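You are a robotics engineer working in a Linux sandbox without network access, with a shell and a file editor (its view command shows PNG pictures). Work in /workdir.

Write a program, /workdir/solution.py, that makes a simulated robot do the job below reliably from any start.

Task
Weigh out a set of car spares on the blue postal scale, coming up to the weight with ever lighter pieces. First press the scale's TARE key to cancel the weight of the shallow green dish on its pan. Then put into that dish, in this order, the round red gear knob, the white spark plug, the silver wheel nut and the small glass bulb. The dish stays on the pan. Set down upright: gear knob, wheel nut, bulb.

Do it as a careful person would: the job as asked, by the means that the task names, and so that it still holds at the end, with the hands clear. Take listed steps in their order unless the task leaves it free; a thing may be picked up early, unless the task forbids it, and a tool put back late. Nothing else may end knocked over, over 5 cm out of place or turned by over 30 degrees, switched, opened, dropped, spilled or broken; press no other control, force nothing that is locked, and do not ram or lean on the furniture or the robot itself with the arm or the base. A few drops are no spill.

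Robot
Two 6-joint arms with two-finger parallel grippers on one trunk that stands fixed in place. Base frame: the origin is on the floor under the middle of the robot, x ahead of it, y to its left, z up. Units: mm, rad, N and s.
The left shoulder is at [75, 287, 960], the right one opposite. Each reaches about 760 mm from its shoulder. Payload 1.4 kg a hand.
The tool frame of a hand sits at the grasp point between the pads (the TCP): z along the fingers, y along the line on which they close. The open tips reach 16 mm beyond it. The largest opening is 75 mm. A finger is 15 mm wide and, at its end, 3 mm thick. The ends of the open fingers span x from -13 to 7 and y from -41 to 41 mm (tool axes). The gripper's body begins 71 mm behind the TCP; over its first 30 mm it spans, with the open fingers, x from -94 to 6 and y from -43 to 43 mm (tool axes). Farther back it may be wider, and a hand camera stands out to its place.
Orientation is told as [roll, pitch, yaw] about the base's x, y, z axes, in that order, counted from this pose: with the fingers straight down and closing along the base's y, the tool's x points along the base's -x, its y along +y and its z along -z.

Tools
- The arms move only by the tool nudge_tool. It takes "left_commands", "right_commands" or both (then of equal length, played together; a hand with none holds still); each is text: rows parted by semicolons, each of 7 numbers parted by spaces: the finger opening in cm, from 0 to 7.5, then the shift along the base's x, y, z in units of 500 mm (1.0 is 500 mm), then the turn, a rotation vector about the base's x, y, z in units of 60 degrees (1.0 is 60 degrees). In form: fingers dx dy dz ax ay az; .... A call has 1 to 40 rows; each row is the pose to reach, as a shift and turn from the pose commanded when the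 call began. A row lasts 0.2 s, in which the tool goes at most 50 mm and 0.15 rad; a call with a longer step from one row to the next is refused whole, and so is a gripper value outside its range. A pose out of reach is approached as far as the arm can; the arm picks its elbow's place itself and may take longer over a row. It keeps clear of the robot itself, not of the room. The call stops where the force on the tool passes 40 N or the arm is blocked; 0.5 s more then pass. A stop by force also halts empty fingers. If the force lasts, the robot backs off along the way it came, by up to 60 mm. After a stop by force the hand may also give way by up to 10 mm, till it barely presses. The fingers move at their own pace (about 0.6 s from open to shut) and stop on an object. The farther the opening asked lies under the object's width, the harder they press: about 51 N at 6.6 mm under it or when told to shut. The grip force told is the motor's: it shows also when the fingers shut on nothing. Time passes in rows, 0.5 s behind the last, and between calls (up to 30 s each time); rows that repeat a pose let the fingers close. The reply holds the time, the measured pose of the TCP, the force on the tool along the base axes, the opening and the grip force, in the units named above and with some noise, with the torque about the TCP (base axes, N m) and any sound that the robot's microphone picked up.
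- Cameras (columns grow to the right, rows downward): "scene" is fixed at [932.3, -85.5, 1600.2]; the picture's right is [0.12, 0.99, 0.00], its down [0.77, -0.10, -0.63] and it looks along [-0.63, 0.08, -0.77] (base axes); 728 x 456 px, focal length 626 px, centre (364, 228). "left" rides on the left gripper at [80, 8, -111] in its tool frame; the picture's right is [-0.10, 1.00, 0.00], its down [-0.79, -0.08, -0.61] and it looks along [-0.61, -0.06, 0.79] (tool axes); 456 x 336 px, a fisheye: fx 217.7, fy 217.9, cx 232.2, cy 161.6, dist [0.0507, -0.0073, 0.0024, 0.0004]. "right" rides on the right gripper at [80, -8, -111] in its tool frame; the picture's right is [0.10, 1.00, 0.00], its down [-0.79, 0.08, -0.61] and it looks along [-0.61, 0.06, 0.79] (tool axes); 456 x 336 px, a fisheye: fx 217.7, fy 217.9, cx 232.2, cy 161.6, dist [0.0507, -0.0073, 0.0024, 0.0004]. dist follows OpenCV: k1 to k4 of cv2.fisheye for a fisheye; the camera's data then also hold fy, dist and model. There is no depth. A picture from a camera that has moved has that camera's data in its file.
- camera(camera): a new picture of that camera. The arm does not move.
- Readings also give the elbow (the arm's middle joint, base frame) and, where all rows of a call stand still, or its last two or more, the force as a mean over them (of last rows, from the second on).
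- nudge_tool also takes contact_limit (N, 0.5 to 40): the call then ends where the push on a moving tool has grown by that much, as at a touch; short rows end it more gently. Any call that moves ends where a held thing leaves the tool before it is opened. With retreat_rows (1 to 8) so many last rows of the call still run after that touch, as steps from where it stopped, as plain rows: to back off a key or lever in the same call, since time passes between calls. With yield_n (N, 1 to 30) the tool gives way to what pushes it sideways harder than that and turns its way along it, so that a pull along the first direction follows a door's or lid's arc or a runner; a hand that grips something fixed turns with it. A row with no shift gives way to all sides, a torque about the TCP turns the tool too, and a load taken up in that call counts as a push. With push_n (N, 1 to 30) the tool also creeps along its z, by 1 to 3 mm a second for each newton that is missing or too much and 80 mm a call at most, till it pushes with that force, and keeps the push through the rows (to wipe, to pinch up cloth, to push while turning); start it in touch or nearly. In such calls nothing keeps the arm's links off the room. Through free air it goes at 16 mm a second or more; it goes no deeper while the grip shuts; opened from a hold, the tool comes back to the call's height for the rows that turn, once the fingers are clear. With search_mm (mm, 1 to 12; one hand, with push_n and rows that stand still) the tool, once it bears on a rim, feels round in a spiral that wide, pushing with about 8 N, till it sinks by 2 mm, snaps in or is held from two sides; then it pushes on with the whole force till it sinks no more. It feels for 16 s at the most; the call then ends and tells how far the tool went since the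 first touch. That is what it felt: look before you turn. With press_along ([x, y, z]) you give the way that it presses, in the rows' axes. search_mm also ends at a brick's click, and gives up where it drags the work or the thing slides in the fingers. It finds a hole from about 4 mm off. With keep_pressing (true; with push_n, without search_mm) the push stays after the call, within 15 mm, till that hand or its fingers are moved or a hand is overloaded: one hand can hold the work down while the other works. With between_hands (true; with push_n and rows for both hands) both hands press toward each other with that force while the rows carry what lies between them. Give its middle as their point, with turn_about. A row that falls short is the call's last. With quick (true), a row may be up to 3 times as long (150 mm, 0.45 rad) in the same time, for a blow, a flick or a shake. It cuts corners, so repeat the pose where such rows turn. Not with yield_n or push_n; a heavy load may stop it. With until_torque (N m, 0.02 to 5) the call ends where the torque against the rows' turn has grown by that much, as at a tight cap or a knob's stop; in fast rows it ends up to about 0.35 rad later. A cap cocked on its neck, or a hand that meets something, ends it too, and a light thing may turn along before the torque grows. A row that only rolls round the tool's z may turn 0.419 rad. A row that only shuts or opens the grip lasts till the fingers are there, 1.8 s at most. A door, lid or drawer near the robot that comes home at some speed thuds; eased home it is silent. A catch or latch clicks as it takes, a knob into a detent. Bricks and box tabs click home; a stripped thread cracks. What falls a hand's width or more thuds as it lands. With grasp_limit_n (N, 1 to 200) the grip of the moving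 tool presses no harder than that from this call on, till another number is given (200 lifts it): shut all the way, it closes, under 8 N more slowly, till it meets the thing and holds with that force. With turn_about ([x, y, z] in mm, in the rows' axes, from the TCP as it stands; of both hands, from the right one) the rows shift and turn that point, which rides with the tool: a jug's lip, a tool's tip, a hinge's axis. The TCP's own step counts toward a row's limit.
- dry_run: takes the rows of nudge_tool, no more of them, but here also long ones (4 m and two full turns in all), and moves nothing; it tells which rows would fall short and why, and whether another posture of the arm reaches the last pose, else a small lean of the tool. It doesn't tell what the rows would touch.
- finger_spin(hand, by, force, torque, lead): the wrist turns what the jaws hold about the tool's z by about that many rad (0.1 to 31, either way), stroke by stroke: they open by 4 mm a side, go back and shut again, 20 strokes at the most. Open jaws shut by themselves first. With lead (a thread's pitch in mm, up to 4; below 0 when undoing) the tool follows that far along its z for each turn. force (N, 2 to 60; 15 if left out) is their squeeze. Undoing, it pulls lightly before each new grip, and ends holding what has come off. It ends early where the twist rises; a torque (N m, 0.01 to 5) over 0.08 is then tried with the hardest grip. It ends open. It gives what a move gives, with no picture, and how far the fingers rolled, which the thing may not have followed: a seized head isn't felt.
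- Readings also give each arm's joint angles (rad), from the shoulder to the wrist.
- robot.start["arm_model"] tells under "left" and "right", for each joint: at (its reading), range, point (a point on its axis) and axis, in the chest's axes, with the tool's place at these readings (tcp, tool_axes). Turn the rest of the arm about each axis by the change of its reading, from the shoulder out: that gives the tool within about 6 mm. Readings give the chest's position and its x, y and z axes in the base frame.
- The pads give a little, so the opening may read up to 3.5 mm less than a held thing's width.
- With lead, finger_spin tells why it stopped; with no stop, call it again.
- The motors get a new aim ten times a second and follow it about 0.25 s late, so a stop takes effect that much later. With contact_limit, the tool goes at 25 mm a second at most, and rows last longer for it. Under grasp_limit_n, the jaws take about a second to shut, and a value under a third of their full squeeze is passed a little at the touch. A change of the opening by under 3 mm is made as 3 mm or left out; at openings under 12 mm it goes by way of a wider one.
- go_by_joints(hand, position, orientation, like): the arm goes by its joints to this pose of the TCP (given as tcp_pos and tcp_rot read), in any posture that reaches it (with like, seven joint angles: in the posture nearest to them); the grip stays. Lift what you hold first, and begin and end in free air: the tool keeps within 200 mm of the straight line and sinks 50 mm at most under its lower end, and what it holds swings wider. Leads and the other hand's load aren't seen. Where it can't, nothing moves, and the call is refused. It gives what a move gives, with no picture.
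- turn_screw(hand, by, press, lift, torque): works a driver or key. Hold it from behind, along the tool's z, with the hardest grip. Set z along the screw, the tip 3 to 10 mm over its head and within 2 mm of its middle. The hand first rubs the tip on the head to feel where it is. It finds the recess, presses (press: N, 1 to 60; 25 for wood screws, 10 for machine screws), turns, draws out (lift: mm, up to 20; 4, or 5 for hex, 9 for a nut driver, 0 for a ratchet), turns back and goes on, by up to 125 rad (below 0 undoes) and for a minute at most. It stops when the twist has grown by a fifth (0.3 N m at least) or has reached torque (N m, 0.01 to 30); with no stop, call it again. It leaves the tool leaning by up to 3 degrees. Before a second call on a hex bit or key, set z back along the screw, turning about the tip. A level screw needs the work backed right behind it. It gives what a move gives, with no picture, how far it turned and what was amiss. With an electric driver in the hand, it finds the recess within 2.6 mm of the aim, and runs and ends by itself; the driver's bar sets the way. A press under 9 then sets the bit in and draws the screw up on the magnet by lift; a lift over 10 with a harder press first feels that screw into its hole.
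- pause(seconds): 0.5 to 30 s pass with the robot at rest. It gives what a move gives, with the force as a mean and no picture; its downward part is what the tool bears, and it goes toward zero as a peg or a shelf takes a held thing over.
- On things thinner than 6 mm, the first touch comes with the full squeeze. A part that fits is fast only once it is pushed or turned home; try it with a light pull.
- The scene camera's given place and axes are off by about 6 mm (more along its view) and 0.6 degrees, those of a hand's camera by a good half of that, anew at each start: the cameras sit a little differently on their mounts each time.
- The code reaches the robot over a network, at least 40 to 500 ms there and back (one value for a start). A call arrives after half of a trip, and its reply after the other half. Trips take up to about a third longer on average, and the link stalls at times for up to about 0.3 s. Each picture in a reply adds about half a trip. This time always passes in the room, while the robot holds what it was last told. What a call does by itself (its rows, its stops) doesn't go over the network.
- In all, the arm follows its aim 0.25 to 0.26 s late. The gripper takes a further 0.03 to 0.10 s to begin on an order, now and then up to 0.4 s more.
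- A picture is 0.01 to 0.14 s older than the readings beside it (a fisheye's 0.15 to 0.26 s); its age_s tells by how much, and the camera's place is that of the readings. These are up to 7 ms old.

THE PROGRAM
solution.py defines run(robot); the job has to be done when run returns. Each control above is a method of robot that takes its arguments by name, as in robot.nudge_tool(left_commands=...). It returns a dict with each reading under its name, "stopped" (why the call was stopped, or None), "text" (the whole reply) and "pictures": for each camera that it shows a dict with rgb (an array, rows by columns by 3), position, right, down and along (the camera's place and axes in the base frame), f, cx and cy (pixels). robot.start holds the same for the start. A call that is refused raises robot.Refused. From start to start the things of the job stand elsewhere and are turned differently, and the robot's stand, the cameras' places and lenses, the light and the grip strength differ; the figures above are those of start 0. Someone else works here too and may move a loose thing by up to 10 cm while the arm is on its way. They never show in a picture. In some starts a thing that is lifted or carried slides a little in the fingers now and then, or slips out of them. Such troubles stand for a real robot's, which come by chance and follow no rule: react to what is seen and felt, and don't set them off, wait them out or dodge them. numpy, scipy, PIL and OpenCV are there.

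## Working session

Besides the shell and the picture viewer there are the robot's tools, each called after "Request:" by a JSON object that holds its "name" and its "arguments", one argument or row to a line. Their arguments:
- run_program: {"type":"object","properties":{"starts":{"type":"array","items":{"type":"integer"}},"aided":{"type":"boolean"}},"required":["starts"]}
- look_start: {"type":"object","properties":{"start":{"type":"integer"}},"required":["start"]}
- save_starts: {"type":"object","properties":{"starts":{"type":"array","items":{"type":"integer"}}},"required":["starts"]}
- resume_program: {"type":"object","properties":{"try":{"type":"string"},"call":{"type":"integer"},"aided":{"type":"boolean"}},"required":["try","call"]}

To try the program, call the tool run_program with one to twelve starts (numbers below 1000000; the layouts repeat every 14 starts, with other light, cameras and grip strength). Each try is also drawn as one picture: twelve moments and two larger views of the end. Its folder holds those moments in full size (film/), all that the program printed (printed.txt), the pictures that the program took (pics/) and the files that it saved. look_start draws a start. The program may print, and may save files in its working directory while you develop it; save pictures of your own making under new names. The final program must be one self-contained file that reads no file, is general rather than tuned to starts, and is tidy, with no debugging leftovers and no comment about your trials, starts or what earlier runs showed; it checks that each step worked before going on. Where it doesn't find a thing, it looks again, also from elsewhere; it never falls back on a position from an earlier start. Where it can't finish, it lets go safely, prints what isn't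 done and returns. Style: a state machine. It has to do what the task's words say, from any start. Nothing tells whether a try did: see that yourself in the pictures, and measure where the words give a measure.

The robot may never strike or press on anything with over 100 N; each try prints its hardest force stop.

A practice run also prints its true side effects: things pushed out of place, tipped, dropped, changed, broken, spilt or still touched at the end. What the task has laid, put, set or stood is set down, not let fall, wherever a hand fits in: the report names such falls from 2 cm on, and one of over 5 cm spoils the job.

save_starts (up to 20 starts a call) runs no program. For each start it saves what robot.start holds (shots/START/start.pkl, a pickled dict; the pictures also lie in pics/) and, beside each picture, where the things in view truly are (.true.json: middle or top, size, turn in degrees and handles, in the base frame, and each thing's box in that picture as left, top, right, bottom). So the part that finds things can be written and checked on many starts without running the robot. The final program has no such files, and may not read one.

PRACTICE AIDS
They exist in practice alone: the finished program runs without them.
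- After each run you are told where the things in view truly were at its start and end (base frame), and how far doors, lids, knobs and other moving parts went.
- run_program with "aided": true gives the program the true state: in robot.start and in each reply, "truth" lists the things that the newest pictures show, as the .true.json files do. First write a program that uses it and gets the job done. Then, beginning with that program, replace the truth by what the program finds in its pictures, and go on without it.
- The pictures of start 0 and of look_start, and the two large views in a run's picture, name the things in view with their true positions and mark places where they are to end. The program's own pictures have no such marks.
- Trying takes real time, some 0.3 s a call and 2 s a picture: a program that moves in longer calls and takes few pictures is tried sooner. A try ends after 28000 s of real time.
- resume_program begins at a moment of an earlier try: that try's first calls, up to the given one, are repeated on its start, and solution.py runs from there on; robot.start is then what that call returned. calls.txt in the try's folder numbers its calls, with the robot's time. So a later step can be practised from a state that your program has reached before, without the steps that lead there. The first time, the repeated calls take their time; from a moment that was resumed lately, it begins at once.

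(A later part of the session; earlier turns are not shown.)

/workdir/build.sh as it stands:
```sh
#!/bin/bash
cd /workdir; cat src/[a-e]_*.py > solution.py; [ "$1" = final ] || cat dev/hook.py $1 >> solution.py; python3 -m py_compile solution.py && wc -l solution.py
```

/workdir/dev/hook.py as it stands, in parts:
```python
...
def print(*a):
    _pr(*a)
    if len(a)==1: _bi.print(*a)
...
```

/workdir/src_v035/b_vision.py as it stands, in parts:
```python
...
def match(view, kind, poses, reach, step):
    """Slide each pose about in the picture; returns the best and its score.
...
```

View /workdir/pics/m210.png

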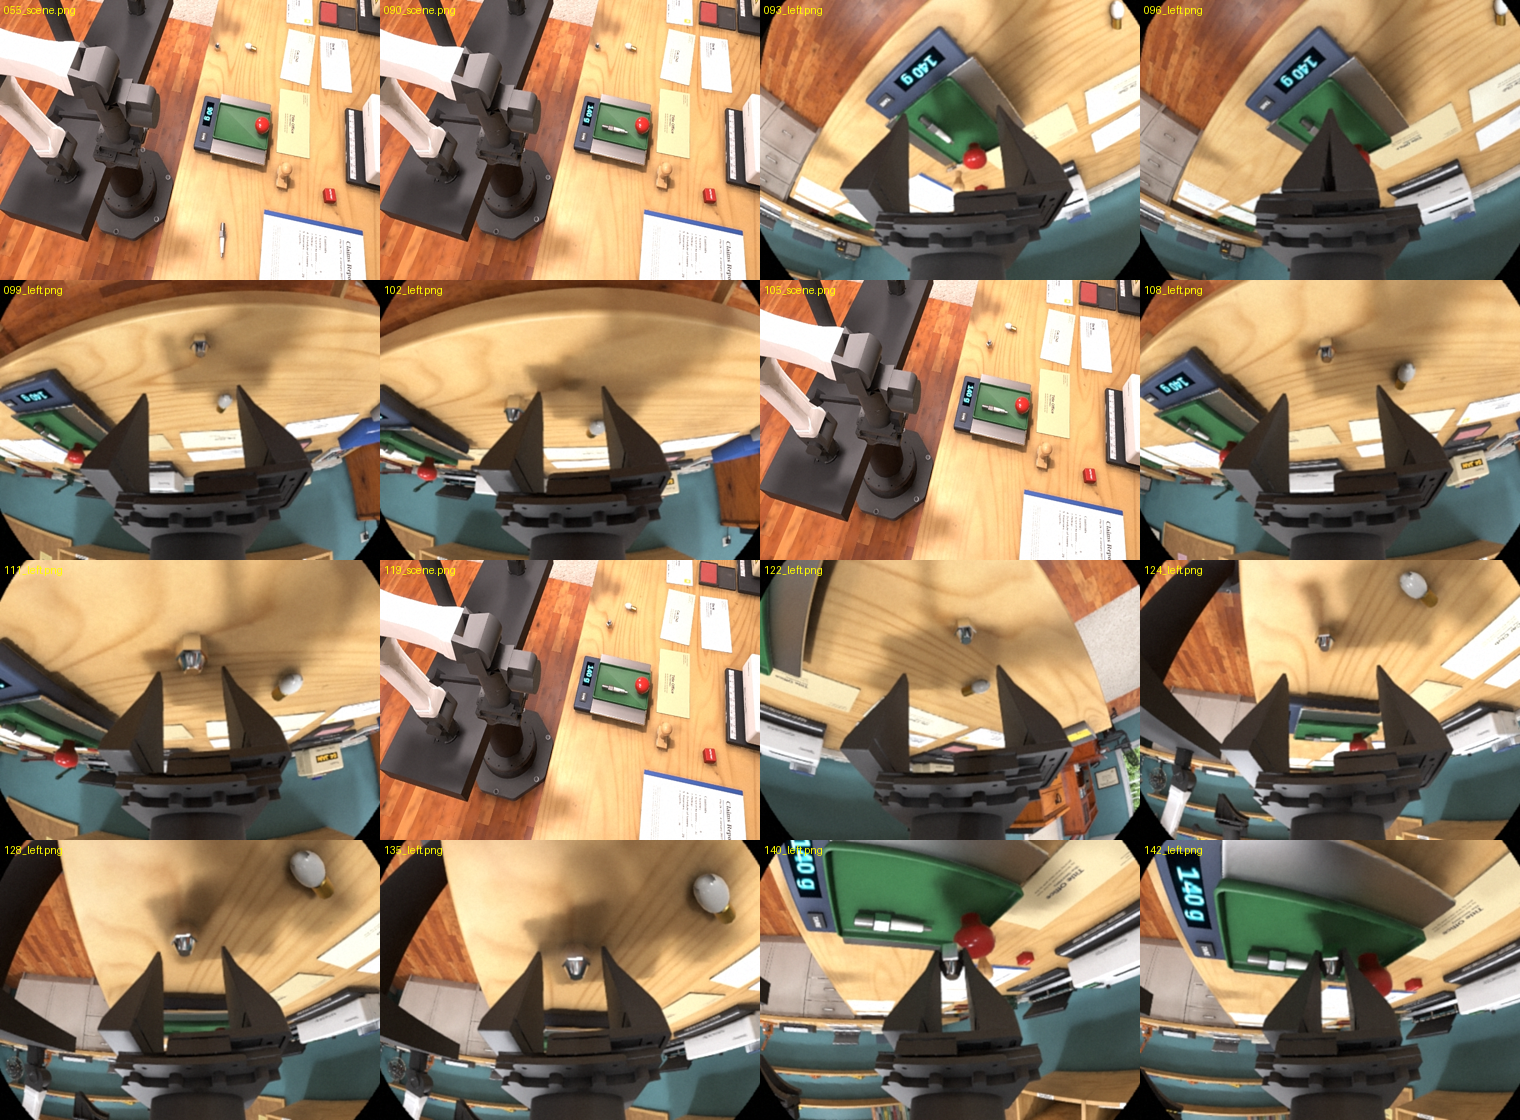

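```bash
cd /workdir && cp solution.py final_v036.py && ./build.sh
```

```text
1988 solution.py
```

Request:
{"name": "run_program", "arguments": {
  "starts": [210],
  "aided": true
}}

```text
start 210: the program ran to its end; ended at 334 s after 150 calls; force stops 0; side effects: none; picture: runs/037_start210/film.png
truly, at the start (base frame, mm): postal scale tare key middle [410.0, -78.0, 809.0], slid to -0.0 (shut 0.0, open 3.0); gear knob middle [457.0, -282.0, 804.0], turned -74.0 degrees; coin dish top [523.0, -21.0, 819.0], turned 1.0 degrees; spark plug middle [524.0, -333.0, 789.0], turned -171.0 degrees; wheel nut middle [382.0, 277.0, 793.0], turned -122.0 degrees; tail lamp bulb middle [504.0, 308.0, 790.0], turned 75.0 degrees; postal scale middle [495.0, -22.0, 798.0], turned -89.0 degrees; coin dish middle [523.0, -21.0, 822.0], turned 1.0 degrees
truly, at the end (base frame, mm): postal scale tare key middle [410.0, -78.0, 809.0], slid to -0.0 (shut 0.0, open 3.0); gear knob middle [578.0, -24.0, 844.0], turned -61.0 degrees; coin dish top [523.0, -21.0, 819.0], turned 1.0 degrees; spark plug middle [499.0, -46.0, 829.0], turned -90.0 degrees; wheel nut middle [529.0, -2.0, 833.0], turned -165.0 degrees; tail lamp bulb middle [484.0, -5.0, 830.0], turned 45.0 degrees; postal scale middle [495.0, -22.0, 798.0], turned -89.0 degrees; coin dish middle [523.0, -21.0, 822.0], turned 1.0 degrees
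truly, parts that move: postal scale tare key slides from 0 (shut) to 3 (open) mm: -0 at the start, -0 to 3 on the way, -0 at the end; postage meter print key slides from 0 (shut) to 3 (open) mm: -0 at the start, -0 to -0 on the way, -0 at the end; postage meter rate key slides from 0 (shut) to 3 (open) mm: -0 at the start, -0 to -0 on the way, -0 at the end
descend: the bulb is not where it was
Done.
```

```bash
cd /workdir && grep -n -A200 "approach wheel nut" runs/037_start210/trace.txt | head -90; cat dev/fixes.py dev/calls.py
```

```text
64:[70] t=175 approach wheel nut
65-dish 0.91
66-dish 0.98
67-[75] t=196 plan wheel nut
68-    l h0 l23 o50 [390. 268. 789.]>h-30 l22 c1/2 at [ 5. 18.  9.]
69:[75] t=196 approach wheel nut
70-fit 0.54
71-[77] t=205 descend wheel nut
72-fit 0.57
73-rest [3.7 0.2 6.9]
74-fit 0.56
75-rest [1.2 0.9 1.6]
76-fit 0.6
77-[91] t=222 close wheel nut
78-width 19.4
79-[92] t=226 aim wheel nut
80-    l >h-45 l23 c1/2 at [ 5. 24.  9.]
81-[92] t=226 carry wheel nut
82-[94] t=233 set_down wheel nut
83-dish 0.92
84-dish 0.89
85-rest [ 1.5 -2.6  8.1]
86-[106] t=248 inspect wheel nut
87-fit 0.63
88-[107] t=248 survey wheel nut
89-fit 0.85
90-fit 0.67
91-fit 0.51
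92-fit 0.56
93-[109] t=252 plan wheel nut
94-    l h-29 l15 o50 [506. 299. 790.]>h-45 l15 c0/1 at [-45.  24.  10.]
95-[109] t=252 approach bulb
96-fit 0.77
97-[111] t=263 plan bulb
98-    l h-12 l15 o50 [506. 301. 790.]>h-45 l15 c0/2 at [-45.  24.  10.]
99-[111] t=263 approach bulb
100-fit 0.75
101-[113] t=268 descend bulb
102-fit None
103-descend: the bulb is not where it was
104-[116] t=273 recover bulb
105-[117] t=276 survey bulb
106-fit 0.85
107-fit 0.68
108-fit 0.48
109-fit 0.57
110-[119] t=280 plan bulb
111-    l h-23 l15 o50 [475. 242. 790.]>h-45 l15 c0/2 at [-45.  24.  10.]
112-[119] t=280 approach bulb
113-fit 0.72
114-[121] t=291 descend bulb
115-fit 0.65
116-rest [4.2 1.2 5.4]
117-fit 0.65
118-rest [0.3 1.8 1.5]
119-fit 0.65
120-[135] t=309 close bulb
121-width 17.6
122-[136] t=314 aim bulb
123-    l >h-45 l15 c0/2 at [-45.  24.  10.]
124-[136] t=314 carry bulb
125-[138] t=319 set_down bulb
126-dish 0.96
127-dish 0.95
128-rest [2.3 0.6 2. ]
129-[147] t=330 inspect bulb
130-fit 0.78
131-[148] t=330 survey bulb
132-fit 0.86
133-fit 0.68
134-fit 0.6
135-fit 0.54
136-[150] t=334 plan bulb
137-[150] t=334 finish bulb
138-Done.
exec(open('dev/lib.py').read())
run=glob.glob('runs/'+sys.argv[1])[0]; lo,hi=map(int,sys.argv[2:4]); n=0
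for name,kw,r in pickle.load(open(run+'/log.pkl','rb')):
    if name in('nudge_tool','camera','pause'): n+=1
    if name=='nudge_tool': last=r
    if name=='fix' and lo<=n<=hi: print(n,kw['side'][0],'dish' if kw['dish'] else kw['kind'][-4:],'off',kw['offset'],'tw',kw['twist']/DEG,'at',kw['pose'][0],'y%.0f'%(bearing(kw['pose'][1][:,2])/DEG),'q',np.array(last[kw['side']+'_joint angles']).round(2).tolist())
"""calls.py run range : readings by call"""
exec(open('dev/lib.py').read())
run=glob.glob(f'runs/{sys.argv[1]}')[0]; log=pickle.load(open(run+'/log.pkl','rb'))
sel=eval(sys.argv[2]); n=0
for name,kw,r in log:
    if name in('nudge_tool','camera','pause'): n+=1
    if n not in sel: continue
    if name=='state': print('--',kw['name'],kw['kind'])
    if name=='nudge_tool':
        side='left' if 'left_commands' in kw else 'right'; rows=np.array([[float(v) for v in x.split()] for x in kw[side+'_commands'].split(';')])
        print(n,f"t={r['t']:.1f}",side[0],len(rows),'rows',rows[-1,1:4]*500,'pos',np.array(r[side+'_tcp_pos']),'F',np.array(r[side+'_force']),'w',r[side+'_gripper_width'],r[side+'_gripper_force'],{k:v for k,v in kw.items() if 'comm' not in k} or '',r['stopped'] or '')
    if name=='fix': print('    fix',kw['ok'],'dish' if kw['dish'] else kw['kind'],kw['pose'][0],'hand',kw['hand'][0],'off',kw['offset'],'tw',kw['twist']/DEG,'sd',kw['sd'][:3])
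```

```bash
cd /workdir && python3 - <<'E'
import glob,re,numpy as np,collections
D=collections.defaultdict(list)
for f in sorted(glob.glob('runs/03[2-57]_*/trace.txt')):
    st=None; first=False
    for l in open(f):
        m=re.match(r'\[\d+\] t=\d+ (\w+) ?(.*)',l)
        if m: st=m.group(1); kind=m.group(2); first=True
        elif l.startswith('rest') and first:
            v=[float(x) for x in l[l.index('[')+1:l.index(']')].split()]; D[st,kind].append((v[2],f.split('/')[1])); first=False
for k,v in D.items():
    z=np.array([a for a,_ in v]); print(k,len(z),'mean %.1f sd %.1f'%(z.mean(),z.std()),sorted(v)[:2],sorted(v)[-4:])
E
grep -l "came down" runs/03[1-7]_*/printed.txt | while read f; do echo $f $(grep "came down" $f); done
```

```text
('set_down', 'gear knob') 50 mean 1.4 sd 1.6 [(-6.2, '034_start82'), (-0.3, '035_start91')] [(3.5, '035_start94'), (3.6, '033_start73'), (3.8, '034_start87'), (4.4, '032_start49')]
('set_down', 'spark plug') 49 mean 1.1 sd 1.5 [(-3.7, '032_start59'), (-2.2, '035_start82')] [(3.5, '035_start93'), (4.0, '033_start78'), (4.5, '035_start99'), (5.0, '032_start60')]
('set_down', 'wheel nut') 48 mean 1.1 sd 1.8 [(-3.1, '035_start91'), (-0.7, '035_start64')] [(4.0, '035_start96'), (4.5, '032_start63'), (4.6, '033_start68'), (8.1, '037_start210')]
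('set_down', 'bulb') 48 mean 1.9 sd 2.1 [(-2.4, '034_start89'), (-1.0, '033_start70')] [(5.5, '035_start94'), (6.0, '034_start81'), (7.8, '032_start63'), (7.9, '032_start61')]
('descend', 'spark plug') 26 mean 1.7 sd 2.3 [(-0.7, '034_start80'), (-0.5, '034_start79')] [(3.4, '035_start99'), (5.7, '034_start84'), (7.8, '034_start87'), (7.9, '034_start88')]
('descend', 'wheel nut') 24 mean 3.4 sd 2.4 [(-1.6, '035_start91'), (0.1, '035_start93')] [(6.8, '035_start92'), (6.9, '037_start210'), (7.1, '034_start81'), (8.1, '034_start87')]
('descend', 'bulb') 24 mean 1.0 sd 2.5 [(-2.2, '035_start64'), (-2.1, '034_start87')] [(5.0, '034_start84'), (5.3, '034_start85'), (5.4, '037_start210'), (6.2, '035_start98')]
runs/036_start210/printed.txt descend: a finger came down on something
```

Request:
{"name": "run_program", "arguments": {
  "starts": [300,301,302,303,304,305,306,307,308,309,310,311],
  "aided": true
}}

```text
start 300: the program ran to its end; ended at 399 s after 150 calls; force stops 0; side effects: none; picture: runs/038_start300/film.png
truly, at the start (base frame, mm): postal scale tare key middle [402.0, -47.0, 809.0], slid to -0.0 (shut 0.0, open 3.0); gear knob middle [453.0, -233.0, 804.0], turned -2.0 degrees; coin dish top [511.0, 18.0, 819.0], turned 5.0 degrees; spark plug middle [555.0, -200.0, 789.0], turned 170.0 degrees; wheel nut middle [430.0, 162.0, 793.0], turned 72.0 degrees; tail lamp bulb middle [394.0, 325.0, 790.0], turned -15.0 degrees; postal scale middle [484.0, 15.0, 798.0], turned -85.0 degrees; coin dish middle [511.0, 18.0, 822.0], turned 5.0 degrees; rubber stamp middle [665.0, -80.0, 819.0], turned -85.0 degrees; envelope middle [674.0, 111.0, 782.0], turned -83.0 degrees
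truly, at the end (base frame, mm): postal scale tare key middle [402.0, -47.0, 809.0], slid to -0.0 (shut 0.0, open 3.0); gear knob middle [459.0, 28.0, 844.0], turned 13.0 degrees; coin dish top [511.0, 18.0, 819.0], turned 5.0 degrees; spark plug middle [517.0, -8.0, 829.0], turned 105.0 degrees; wheel nut middle [506.0, 40.0, 833.0], turned 135.0 degrees; tail lamp bulb middle [551.0, 42.0, 830.0], turned -135.0 degrees; postal scale middle [484.0, 15.0, 798.0], turned -85.0 degrees; coin dish middle [511.0, 18.0, 822.0], turned 5.0 degrees
truly, parts that move: postal scale tare key slides from 0 (shut) to 3 (open) mm: -0 at the start, -0 to 3 on the way, -0 at the end; postage meter print key slides from 0 (shut) to 3 (open) mm: -0 at the start, -0 to -0 on the way, -0 at the end; postage meter rate key slides from 0 (shut) to 3 (open) mm: -0 at the start, -0 to -0 on the way, -0 at the end
descend: the spark plug is not where it was
Done.

start 301: the program ran to its end; ended at 315 s after 145 calls; force stops 0; side effects: none; picture: runs/038_start301/film.png
truly, at the start (base frame, mm): postal scale tare key middle [441.0, -77.0, 809.0], slid to -0.0 (shut 0.0, open 3.0); gear knob middle [412.0, -175.0, 804.0], turned -161.0 degrees; coin dish top [560.0, -33.0, 819.0], turned -6.0 degrees; spark plug middle [474.0, -318.0, 789.0], turned 101.0 degrees; wheel nut middle [540.0, 139.0, 793.0], turned -98.0 degrees; tail lamp bulb middle [511.0, 195.0, 790.0], turned 174.0 degrees; postal scale middle [533.0, -31.0, 798.0], turned -96.0 degrees; coin dish middle [560.0, -33.0, 822.0], turned -6.0 degrees; rubber stamp middle [693.0, -157.0, 819.0], turned -96.0 degrees
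truly, at the end (base frame, mm): postal scale tare key middle [441.0, -77.0, 809.0], slid to -0.0 (shut 0.0, open 3.0); gear knob middle [616.0, -36.0, 844.0], turned -162.0 degrees; coin dish top [561.0, -32.0, 819.0], turned -6.0 degrees; spark plug middle [538.0, -57.0, 829.0], turned 90.0 degrees; wheel nut middle [570.0, -17.0, 833.0], turned -104.0 degrees; tail lamp bulb middle [524.0, -10.0, 830.0], turned 30.0 degrees
truly, parts that move: postal scale tare key slides from 0 (shut) to 3 (open) mm: -0 at the start, -0 to 3 on the way, -0 at the end; postage meter print key slides from 0 (shut) to 3 (open) mm: -0 at the start, -0 to -0 on the way, -0 at the end
Done.

start 302: the program ran to its end; ended at 467 s after 179 calls; force stops 0; side effects: none; picture: runs/038_start302/film.png
truly, at the start (base frame, mm): postal scale tare key middle [436.0, -41.0, 809.0], slid to -0.0 (shut 0.0, open 3.0); gear knob middle [444.0, -183.0, 804.0], turned -167.0 degrees; coin dish top [546.0, 23.0, 819.0], turned 4.0 degrees; spark plug middle [560.0, -107.0, 789.0], turned -87.0 degrees; wheel nut middle [385.0, 236.0, 793.0], turned -11.0 degrees; tail lamp bulb middle [606.0, 176.0, 790.0], turned -129.0 degrees; postal scale middle [518.0, 21.0, 798.0], turned -86.0 degrees; coin dish middle [546.0, 23.0, 822.0], turned 4.0 degrees
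truly, at the end (base frame, mm): postal scale tare key middle [436.0, -41.0, 809.0], slid to -0.0 (shut 0.0, open 3.0); gear knob middle [605.0, 28.0, 844.0], turned -107.0 degrees; coin dish top [546.0, 23.0, 819.0], turned 4.0 degrees; spark plug middle [531.0, -1.0, 827.0], turned -6.0 degrees; wheel nut middle [553.0, 36.0, 833.0], turned -30.0 degrees; tail lamp bulb middle [506.0, 41.0, 830.0], turned -120.0 degrees; postal scale middle [518.0, 21.0, 798.0], turned -86.0 degrees
truly, parts that move: postal scale tare key slides from 0 (shut) to 3 (open) mm: -0 at the start, -0 to 3 on the way, -0 at the end; postage meter print key slides from 0 (shut) to 3 (open) mm: -0 at the start, -0 to -0 on the way, -0 at the end; postage meter rate key slides from 0 (shut) to 3 (open) mm: -0 at the start, -0 to -0 on the way, -0 at the end
carry: stopped in row 7 (right hand): the held thing left the tool; the commanded pose is now the measured one
Done.

start 303: the program ran to its end; ended at 305 s after 141 calls; force stops 0; side effects: none; picture: runs/038_start303/film.png
truly, at the start (base frame, mm): postal scale tare key middle [410.0, -53.0, 809.0], slid to -0.0 (shut 0.0, open 3.0); gear knob middle [382.0, -218.0, 804.0], turned 89.0 degrees; coin dish top [521.0, 8.0, 819.0], turned 3.0 degrees; spark plug middle [536.0, -325.0, 789.0], turned -80.0 degrees; wheel nut middle [407.0, 171.0, 793.0], turned -90.0 degrees; tail lamp bulb middle [419.0, 302.0, 790.0], turned 169.0 degrees; postal scale middle [493.0, 6.0, 798.0], turned -87.0 degrees; coin dish middle [521.0, 8.0, 822.0], turned 3.0 degrees; rubber stamp middle [672.0, -94.0, 819.0], turned -87.0 degrees; envelope middle [686.0, 97.0, 782.0], turned -85.0 degrees
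truly, at the end (base frame, mm): postal scale tare key middle [410.0, -53.0, 809.0], slid to -0.0 (shut 0.0, open 3.0); gear knob middle [470.0, -7.0, 844.0], turned 73.0 degrees; coin dish top [521.0, 7.0, 819.0], turned 3.0 degrees; spark plug middle [549.0, -10.0, 829.0], turned -75.0 degrees; wheel nut middle [566.0, 25.0, 833.0], turned -121.0 degrees; tail lamp bulb middle [521.0, 31.0, 830.0], turned 119.0 degrees; postal scale middle [493.0, 6.0, 798.0], turned -87.0 degrees; coin dish middle [521.0, 7.0, 822.0], turned 3.0 degrees
truly, parts that move: postal scale tare key slides from 0 (shut) to 3 (open) mm: -0 at the start, -0 to 3 on the way, -0 at the end; postage meter print key slides from 0 (shut) to 3 (open) mm: -0 at the start, -0 to -0 on the way, -0 at the end; postage meter rate key slides from 0 (shut) to 3 (open) mm: -0 at the start, -0 to -0 on the way, -0 at the end
Done.

start 304: the program ran to its end; ended at 394 s after 146 calls; force stops 0; side effects: none; picture: runs/038_start304/film.png
truly, at the start (base frame, mm): postal scale tare key middle [420.0, -87.0, 809.0], slid to -0.0 (shut 0.0, open 3.0); gear knob middle [530.0, -215.0, 804.0], turned -160.0 degrees; coin dish top [537.0, -40.0, 819.0], turned -4.0 degrees; spark plug middle [437.0, -321.0, 789.0], turned 50.0 degrees; wheel nut middle [408.0, 201.0, 793.0], turned -65.0 degrees; tail lamp bulb middle [532.0, 122.0, 790.0], turned 120.0 degrees; postal scale middle [510.0, -38.0, 798.0], turned -94.0 degrees; coin dish middle [537.0, -40.0, 822.0], turned -4.0 degrees; rubber stamp middle [674.0, -160.0, 819.0], turned -94.0 degrees
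truly, at the end (base frame, mm): postal scale tare key middle [420.0, -87.0, 809.0], slid to -0.0 (shut 0.0, open 3.0); gear knob middle [595.0, -34.0, 844.0], turned -160.0 degrees; coin dish top [538.0, -39.0, 819.0], turned -4.0 degrees; spark plug middle [513.0, -10.0, 829.0], turned 75.0 degrees; wheel nut middle [488.0, -49.0, 833.0], turned -59.0 degrees; tail lamp bulb middle [533.0, -57.0, 830.0], turned 60.0 degrees; postal scale middle [510.0, -38.0, 798.0], turned -94.0 degrees; coin dish middle [538.0, -39.0, 822.0], turned -4.0 degrees
truly, parts that move: postal scale tare key slides from 0 (shut) to 3 (open) mm: -0 at the start, -0 to 3 on the way, -0 at the end; postage meter print key slides from 0 (shut) to 3 (open) mm: -0 at the start, -0 to -0 on the way, -0 at the end
descend: the spark plug is not where it was
Done.

start 305: the program ran to its end; ended at 303 s after 149 calls; force stops 0; side effects: none; picture: runs/038_start305/film.png
truly, at the start (base frame, mm): postal scale tare key middle [438.0, -24.0, 809.0], slid to -0.0 (shut 0.0, open 3.0); gear knob middle [412.0, -253.0, 804.0], turned 70.0 degrees; coin dish top [549.0, 36.0, 819.0], turned 3.0 degrees; spark plug middle [607.0, -191.0, 789.0], turned 49.0 degrees; wheel nut middle [429.0, 322.0, 793.0], turned 92.0 degrees; tail lamp bulb middle [592.0, 274.0, 790.0], turned -103.0 degrees; postal scale middle [522.0, 35.0, 798.0], turned -87.0 degrees; coin dish middle [549.0, 36.0, 822.0], turned 3.0 degrees
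truly, at the end (base frame, mm): postal scale tare key middle [438.0, -24.0, 809.0], slid to -0.0 (shut 0.0, open 3.0); gear knob middle [499.0, 4.0, 844.0], turned 115.0 degrees; coin dish top [550.0, 36.0, 819.0], turned 3.0 degrees; spark plug middle [577.0, 19.0, 829.0], turned 121.0 degrees; wheel nut middle [504.0, 59.0, 833.0], turned -30.0 degrees; tail lamp bulb middle [552.0, 55.0, 830.0], turned -135.0 degrees; postal scale middle [522.0, 35.0, 798.0], turned -87.0 degrees; coin dish middle [550.0, 36.0, 822.0], turned 3.0 degrees
truly, parts that move: postal scale tare key slides from 0 (shut) to 3 (open) mm: -0 at the start, -0 to 3 on the way, -0 at the end; postage meter print key slides from 0 (shut) to 3 (open) mm: -0 at the start, -0 to -0 on the way, -0 at the end; postage meter rate key slides from 0 (shut) to 3 (open) mm: -0 at the start, -0 to -0 on the way, -0 at the end
Done.

start 306: the program ran to its end; ended at 322 s after 147 calls; force stops 0; side effects: none; picture: runs/038_start306/film.png
truly, at the start (base frame, mm): postal scale tare key middle [389.0, 158.0, 809.0], slid to -0.0 (shut 0.0, open 3.0); gear knob middle [461.0, 51.0, 804.0], turned 43.0 degrees; coin dish top [443.0, 273.0, 819.0], turned 39.0 degrees; spark plug middle [612.0, 126.0, 789.0], turned -27.0 degrees; wheel nut middle [217.0, 409.0, 793.0], turned 40.0 degrees; tail lamp bulb middle [233.0, 468.0, 790.0], turned -117.0 degrees; coin dish middle [443.0, 273.0, 822.0], turned 39.0 degrees; postal scale middle [421.0, 255.0, 798.0], turned -51.0 degrees; envelope middle [524.0, 442.0, 782.0], turned -49.0 degrees; envelope middle [359.0, 644.0, 782.0], turned -55.0 degrees; rubber stamp middle [624.0, 279.0, 819.0], turned -51.0 degrees
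truly, at the end (base frame, mm): postal scale tare key middle [389.0, 158.0, 809.0], slid to -0.0 (shut 0.0, open 3.0); gear knob middle [402.0, 239.0, 844.0], turned 30.0 degrees; coin dish top [443.0, 273.0, 819.0], turned 39.0 degrees; spark plug middle [475.0, 267.0, 829.0], turned 135.0 degrees; wheel nut middle [430.0, 282.0, 833.0], turned 119.0 degrees; tail lamp bulb middle [465.0, 313.0, 830.0], turned 0.0 degrees; coin dish middle [443.0, 273.0, 822.0], turned 39.0 degrees; postal scale middle [421.0, 255.0, 798.0], turned -51.0 degrees; envelope middle [524.0, 442.0, 782.0], turned -49.0 degrees; envelope middle [359.0, 644.0, 782.0], turned -55.0 degrees; rubber stamp middle [624.0, 279.0, 819.0], turned -51.0 degrees
truly, parts that move: postal scale tare key slides from 0 (shut) to 3 (open) mm: -0 at the start, -0 to 3 on the way, -0 at the end; postage meter print key slides from 0 (shut) to 3 (open) mm: -0 at the start, -0 to -0 on the way, -0 at the end; postage meter rate key slides from 0 (shut) to 3 (open) mm: -0 at the start, -0 to -0 on the way, -0 at the end
Done.

start 307: the program ran to its end; ended at 349 s after 162 calls; force stops 0; side effects: none; picture: runs/038_start307/film.png
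truly, at the start (base frame, mm): postal scale tare key middle [437.0, -99.0, 809.0], slid to -0.0 (shut 0.0, open 3.0); gear knob middle [396.0, -328.0, 804.0], turned 21.0 degrees; coin dish top [554.0, -49.0, 819.0], turned -2.0 degrees; spark plug middle [613.0, -364.0, 789.0], turned 17.0 degrees; wheel nut middle [548.0, 99.0, 793.0], turned -42.0 degrees; tail lamp bulb middle [625.0, 228.0, 790.0], turned -42.0 degrees; postal scale middle [526.0, -47.0, 798.0], turned -92.0 degrees; coin dish middle [554.0, -49.0, 822.0], turned -2.0 degrees; rubber stamp middle [694.0, -165.0, 819.0], turned -92.0 degrees
truly, at the end (base frame, mm): postal scale tare key middle [437.0, -99.0, 809.0], slid to -0.0 (shut 0.0, open 3.0); gear knob middle [613.0, -61.0, 844.0], turned 51.0 degrees; coin dish top [554.0, -49.0, 819.0], turned -2.0 degrees; spark plug middle [526.0, -70.0, 829.0], turned 104.0 degrees; wheel nut middle [571.0, -30.0, 833.0], turned -131.0 degrees; tail lamp bulb middle [522.0, -31.0, 830.0], turned -106.0 degrees; postal scale middle [526.0, -47.0, 798.0], turned -92.0 degrees; coin dish middle [554.0, -49.0, 822.0], turned -2.0 degrees
truly, parts that move: postal scale tare key slides from 0 (shut) to 3 (open) mm: -0 at the start, -0 to 3 on the way, -0 at the end; postage meter print key slides from 0 (shut) to 3 (open) mm: -0 at the start, -0 to -0 on the way, -0 at the end; postage meter rate key slides from 0 (shut) to 3 (open) mm: -0 at the start, -0 to -0 on the way, -0 at the end
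approach: the wheel nut is not where it was
Done.

start 308: the program ran to its end; ended at 344 s after 142 calls; force stops 0; side effects: none; picture: runs/038_start308/film.png
truly, at the start (base frame, mm): postal scale tare key middle [410.0, -78.0, 809.0], slid to -0.0 (shut 0.0, open 3.0); gear knob middle [457.0, -282.0, 804.0], turned -74.0 degrees; coin dish top [523.0, -21.0, 819.0], turned 1.0 degrees; spark plug middle [524.0, -333.0, 789.0], turned -171.0 degrees; wheel nut middle [382.0, 277.0, 793.0], turned -122.0 degrees; tail lamp bulb middle [504.0, 308.0, 790.0], turned 75.0 degrees; postal scale middle [495.0, -22.0, 798.0], turned -89.0 degrees; coin dish middle [523.0, -21.0, 822.0], turned 1.0 degrees; rubber stamp middle [670.0, -128.0, 819.0], turned -89.0 degrees
truly, at the end (base frame, mm): postal scale tare key middle [410.0, -78.0, 809.0], slid to -0.0 (shut 0.0, open 3.0); gear knob middle [581.0, -25.0, 844.0], turned -61.0 degrees; coin dish top [523.0, -21.0, 819.0], turned 1.0 degrees; spark plug middle [498.0, -44.0, 829.0], turned 90.0 degrees; wheel nut middle [526.0, -4.0, 833.0], turned -150.0 degrees; tail lamp bulb middle [485.0, -5.0, 830.0], turned 46.0 degrees; postal scale middle [495.0, -22.0, 798.0], turned -89.0 degrees; coin dish middle [523.0, -21.0, 822.0], turned 1.0 degrees
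truly, parts that move: postal scale tare key slides from 0 (shut) to 3 (open) mm: -0 at the start, -0 to 3 on the way, -0 at the end; postage meter print key slides from 0 (shut) to 3 (open) mm: -0 at the start, -0 to -0 on the way, -0 at the end; postage meter rate key slides from 0 (shut) to 3 (open) mm: -0 at the start, -0 to -0 on the way, -0 at the end
Done.

start 309: the program ran to its end; ended at 323 s after 141 calls; force stops 0; side effects: none; picture: runs/038_start309/film.png
truly, at the start (base frame, mm): postal scale tare key middle [428.0, -89.0, 809.0], slid to -0.0 (shut 0.0, open 3.0); gear knob middle [514.0, -207.0, 804.0], turned -4.0 degrees; coin dish top [539.0, -27.0, 819.0], turned 3.0 degrees; spark plug middle [435.0, -241.0, 789.0], turned 22.0 degrees; wheel nut middle [410.0, 206.0, 793.0], turned 153.0 degrees; tail lamp bulb middle [489.0, 155.0, 790.0], turned 111.0 degrees; postal scale middle [511.0, -29.0, 798.0], turned -87.0 degrees; coin dish middle [539.0, -27.0, 822.0], turned 3.0 degrees; envelope middle [704.0, 63.0, 782.0], turned -85.0 degrees
truly, at the end (base frame, mm): postal scale tare key middle [428.0, -89.0, 809.0], slid to -0.0 (shut 0.0, open 3.0); gear knob middle [594.0, -27.0, 844.0], turned 16.0 degrees; coin dish top [539.0, -27.0, 819.0], turned 3.0 degrees; spark plug middle [525.0, -49.0, 829.0], turned 90.0 degrees; wheel nut middle [553.0, -13.0, 833.0], turned 149.0 degrees; tail lamp bulb middle [500.0, -14.0, 830.0], turned 59.0 degrees; postal scale middle [511.0, -29.0, 798.0], turned -87.0 degrees; coin dish middle [539.0, -27.0, 822.0], turned 3.0 degrees
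truly, parts that move: postal scale tare key slides from 0 (shut) to 3 (open) mm: -0 at the start, -0 to 3 on the way, -0 at the end; postage meter print key slides from 0 (shut) to 3 (open) mm: -0 at the start, -0 to -0 on the way, -0 at the end
Done.

start 310: the program ran to its end; ended at 345 s after 144 calls; force stops 0; side effects: none; picture: runs/038_start310/film.png
truly, at the start (base frame, mm): postal scale tare key middle [475.0, -63.0, 809.0], slid to -0.0 (shut 0.0, open 3.0); gear knob middle [552.0, -313.0, 804.0], turned 3.0 degrees; coin dish top [587.0, -5.0, 819.0], turned 1.0 degrees; spark plug middle [606.0, -154.0, 789.0], turned -39.0 degrees; wheel nut middle [511.0, 272.0, 793.0], turned -51.0 degrees; tail lamp bulb middle [567.0, 138.0, 790.0], turned 25.0 degrees; postal scale middle [560.0, -6.0, 798.0], turned -89.0 degrees; coin dish middle [587.0, -5.0, 822.0], turned 1.0 degrees
truly, at the end (base frame, mm): postal scale tare key middle [475.0, -63.0, 809.0], slid to -0.0 (shut 0.0, open 3.0); gear knob middle [646.0, -18.0, 844.0], turned 20.0 degrees; coin dish top [588.0, -5.0, 819.0], turned 1.0 degrees; spark plug middle [563.0, -31.0, 829.0], turned -90.0 degrees; wheel nut middle [603.0, 10.0, 833.0], turned -109.0 degrees; tail lamp bulb middle [554.0, 10.0, 830.0], turned 45.0 degrees
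truly, parts that move: postal scale tare key slides from 0 (shut) to 3 (open) mm: -0 at the start, -0 to 3 on the way, -0 at the end; postage meter print key slides from 0 (shut) to 3 (open) mm: -0 at the start, -0 to -0 on the way, -0 at the end
Done.

start 311: the program ran to its end; ended at 321 s after 159 calls; force stops 0; side effects: none; picture: runs/038_start311/film.png
truly, at the start (base frame, mm): postal scale tare key middle [453.0, -86.0, 809.0], slid to -0.0 (shut 0.0, open 3.0); gear knob middle [485.0, -282.0, 804.0], turned -46.0 degrees; coin dish top [562.0, -22.0, 819.0], turned 5.0 degrees; spark plug middle [627.0, -232.0, 789.0], turned 67.0 degrees; wheel nut middle [429.0, 262.0, 793.0], turned -2.0 degrees; tail lamp bulb middle [515.0, 219.0, 790.0], turned -17.0 degrees; postal scale middle [534.0, -24.0, 798.0], turned -85.0 degrees; coin dish middle [562.0, -22.0, 822.0], turned 5.0 degrees; rubber stamp middle [715.0, -119.0, 819.0], turned -85.0 degrees
truly, at the end (base frame, mm): postal scale tare key middle [453.0, -86.0, 809.0], slid to -0.0 (shut 0.0, open 3.0); gear knob middle [622.0, -20.0, 844.0], turned -32.0 degrees; coin dish top [562.0, -22.0, 819.0], turned 5.0 degrees; spark plug middle [539.0, -47.0, 829.0], turned 103.0 degrees; wheel nut middle [575.0, -3.0, 833.0], turned -49.0 degrees; tail lamp bulb middle [521.0, -5.0, 830.0], turned -121.0 degrees
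truly, parts that move: postal scale tare key slides from 0 (shut) to 3 (open) mm: -0 at the start, -0 to 3 on the way, -0 at the end; postage meter print key slides from 0 (shut) to 3 (open) mm: -0 at the start, -0 to -0 on the way, -0 at the end; postage meter rate key slides from 0 (shut) to 3 (open) mm: -0 at the start, -0 to -0 on the way, -0 at the end
Done.
```

```bash
cd /workdir && python3 dev/rep.py '038*' 2>&1 | tail -40; df -h /workdir | tail -1
```

```text
038_start300 [-51  14]t0 [  4 -26]t0 [-3 22]t0 [42 20]t0 minfit 0.39 mindish 0.63 plans 8 grips 4 Done.
  52-55 descend/plug: plug [ 524 -281  789  169    0] d[-31 -81]
038_start301 [55  2]t0 [-20 -27]t0 [ 7 16]t0 [-39  18]t0 minfit 0.55 mindish 0.66 plans 6 grips 4 Done.
038_start302 [59  1]t0 [-17 -23]t90 [ 8 12]t0 [-39  21]t0 minfit 0.44 mindish 0.75 plans 9 grips 5 Done.
  73-79 survey/plug: plug [ 547 -125  787  -59   90] d[-13 -18]
  98-102 set_down/plug: plug [ 533    1  893 -143   86] d[-14 126]
  102-104 set_down/plug: plug [ 536    4  842 -154   89] d[3 3]
  104-114 inspect/plug: plug [531  -1 827 -19  90] d[-5 -5]
  139-148 inspect/ nut: plug [531  -1 827 -10  90] d[0 0]
038_start303 [-52 -11]t0 [ 27 -18]t0 [46 16]t0 [ 1 24]t0 minfit 0.52 mindish 0.63 plans 7 grips 4 Done.
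038_start304 [57  9]t0 [-27  27]t0 [-49 -13]t0 [ -4 -18]t0 minfit 0.52 mindish 0.69 plans 7 grips 4 Done.
  42-45 descend/plug: plug [ 416 -384  789   47    0] d[-21 -63]
038_start305 [-53 -29]t0 [ 26 -18]t0 [-45  25]t0 [ 3 19]t0 minfit 0.5 mindish 0.67 plans 6 grips 4 Done.
038_start306 [-53  -1]t0 [ 21 -25]t0 [-4 15]t0 [42 17]t0 minfit 0.41 mindish 0.78 plans 5 grips 4 Done.
  104-108 set_down/ nut:  nut [443 287 891 120  16] d[ 226 -122]
038_start307 [ 59 -10]t0 [-27 -22]t0 [16 20]t0 [-33  17]t0 minfit 0.41 mindish 0.69 plans 8 grips 4 Done.
  89-91 approach/ nut:  nut [585 141 793 -50   0] d[37 42]
  91-93 approach/ nut:  nut [612 171 793 -49   0] d[27 30]
038_start308 [58 -5]t0 [-25 -23]t0 [ 3 17]t0 [-38  17]t0 minfit 0.46 mindish 0.67 plans 7 grips 4 Done.
038_start309 [55 -3]t0 [-15 -21]t0 [15 13]t0 [-38  15]t0 minfit 0.45 mindish 0.76 plans 7 grips 4 Done.
  20-23 descend/knob: knob [ 552 -295  804    1    0] d[ 38 -88]
  99-103 set_down/ nut:  nut [562 -10 888 149  17] d[ 152 -216]
038_start310 [ 58 -14]t0 [-25 -26]t0 [15 15]t0 [-34  16]t0 minfit 0.5 mindish 0.44 plans 6 grips 4 Done.
038_start311 [60 -3]t0 [-25 -23]t0 [15 18]t0 [-39  21]t0 minfit 0.45 mindish 0.69 plans 6 grips 4 Done.
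/dev/vda        252G   11G   71G  13% /
```

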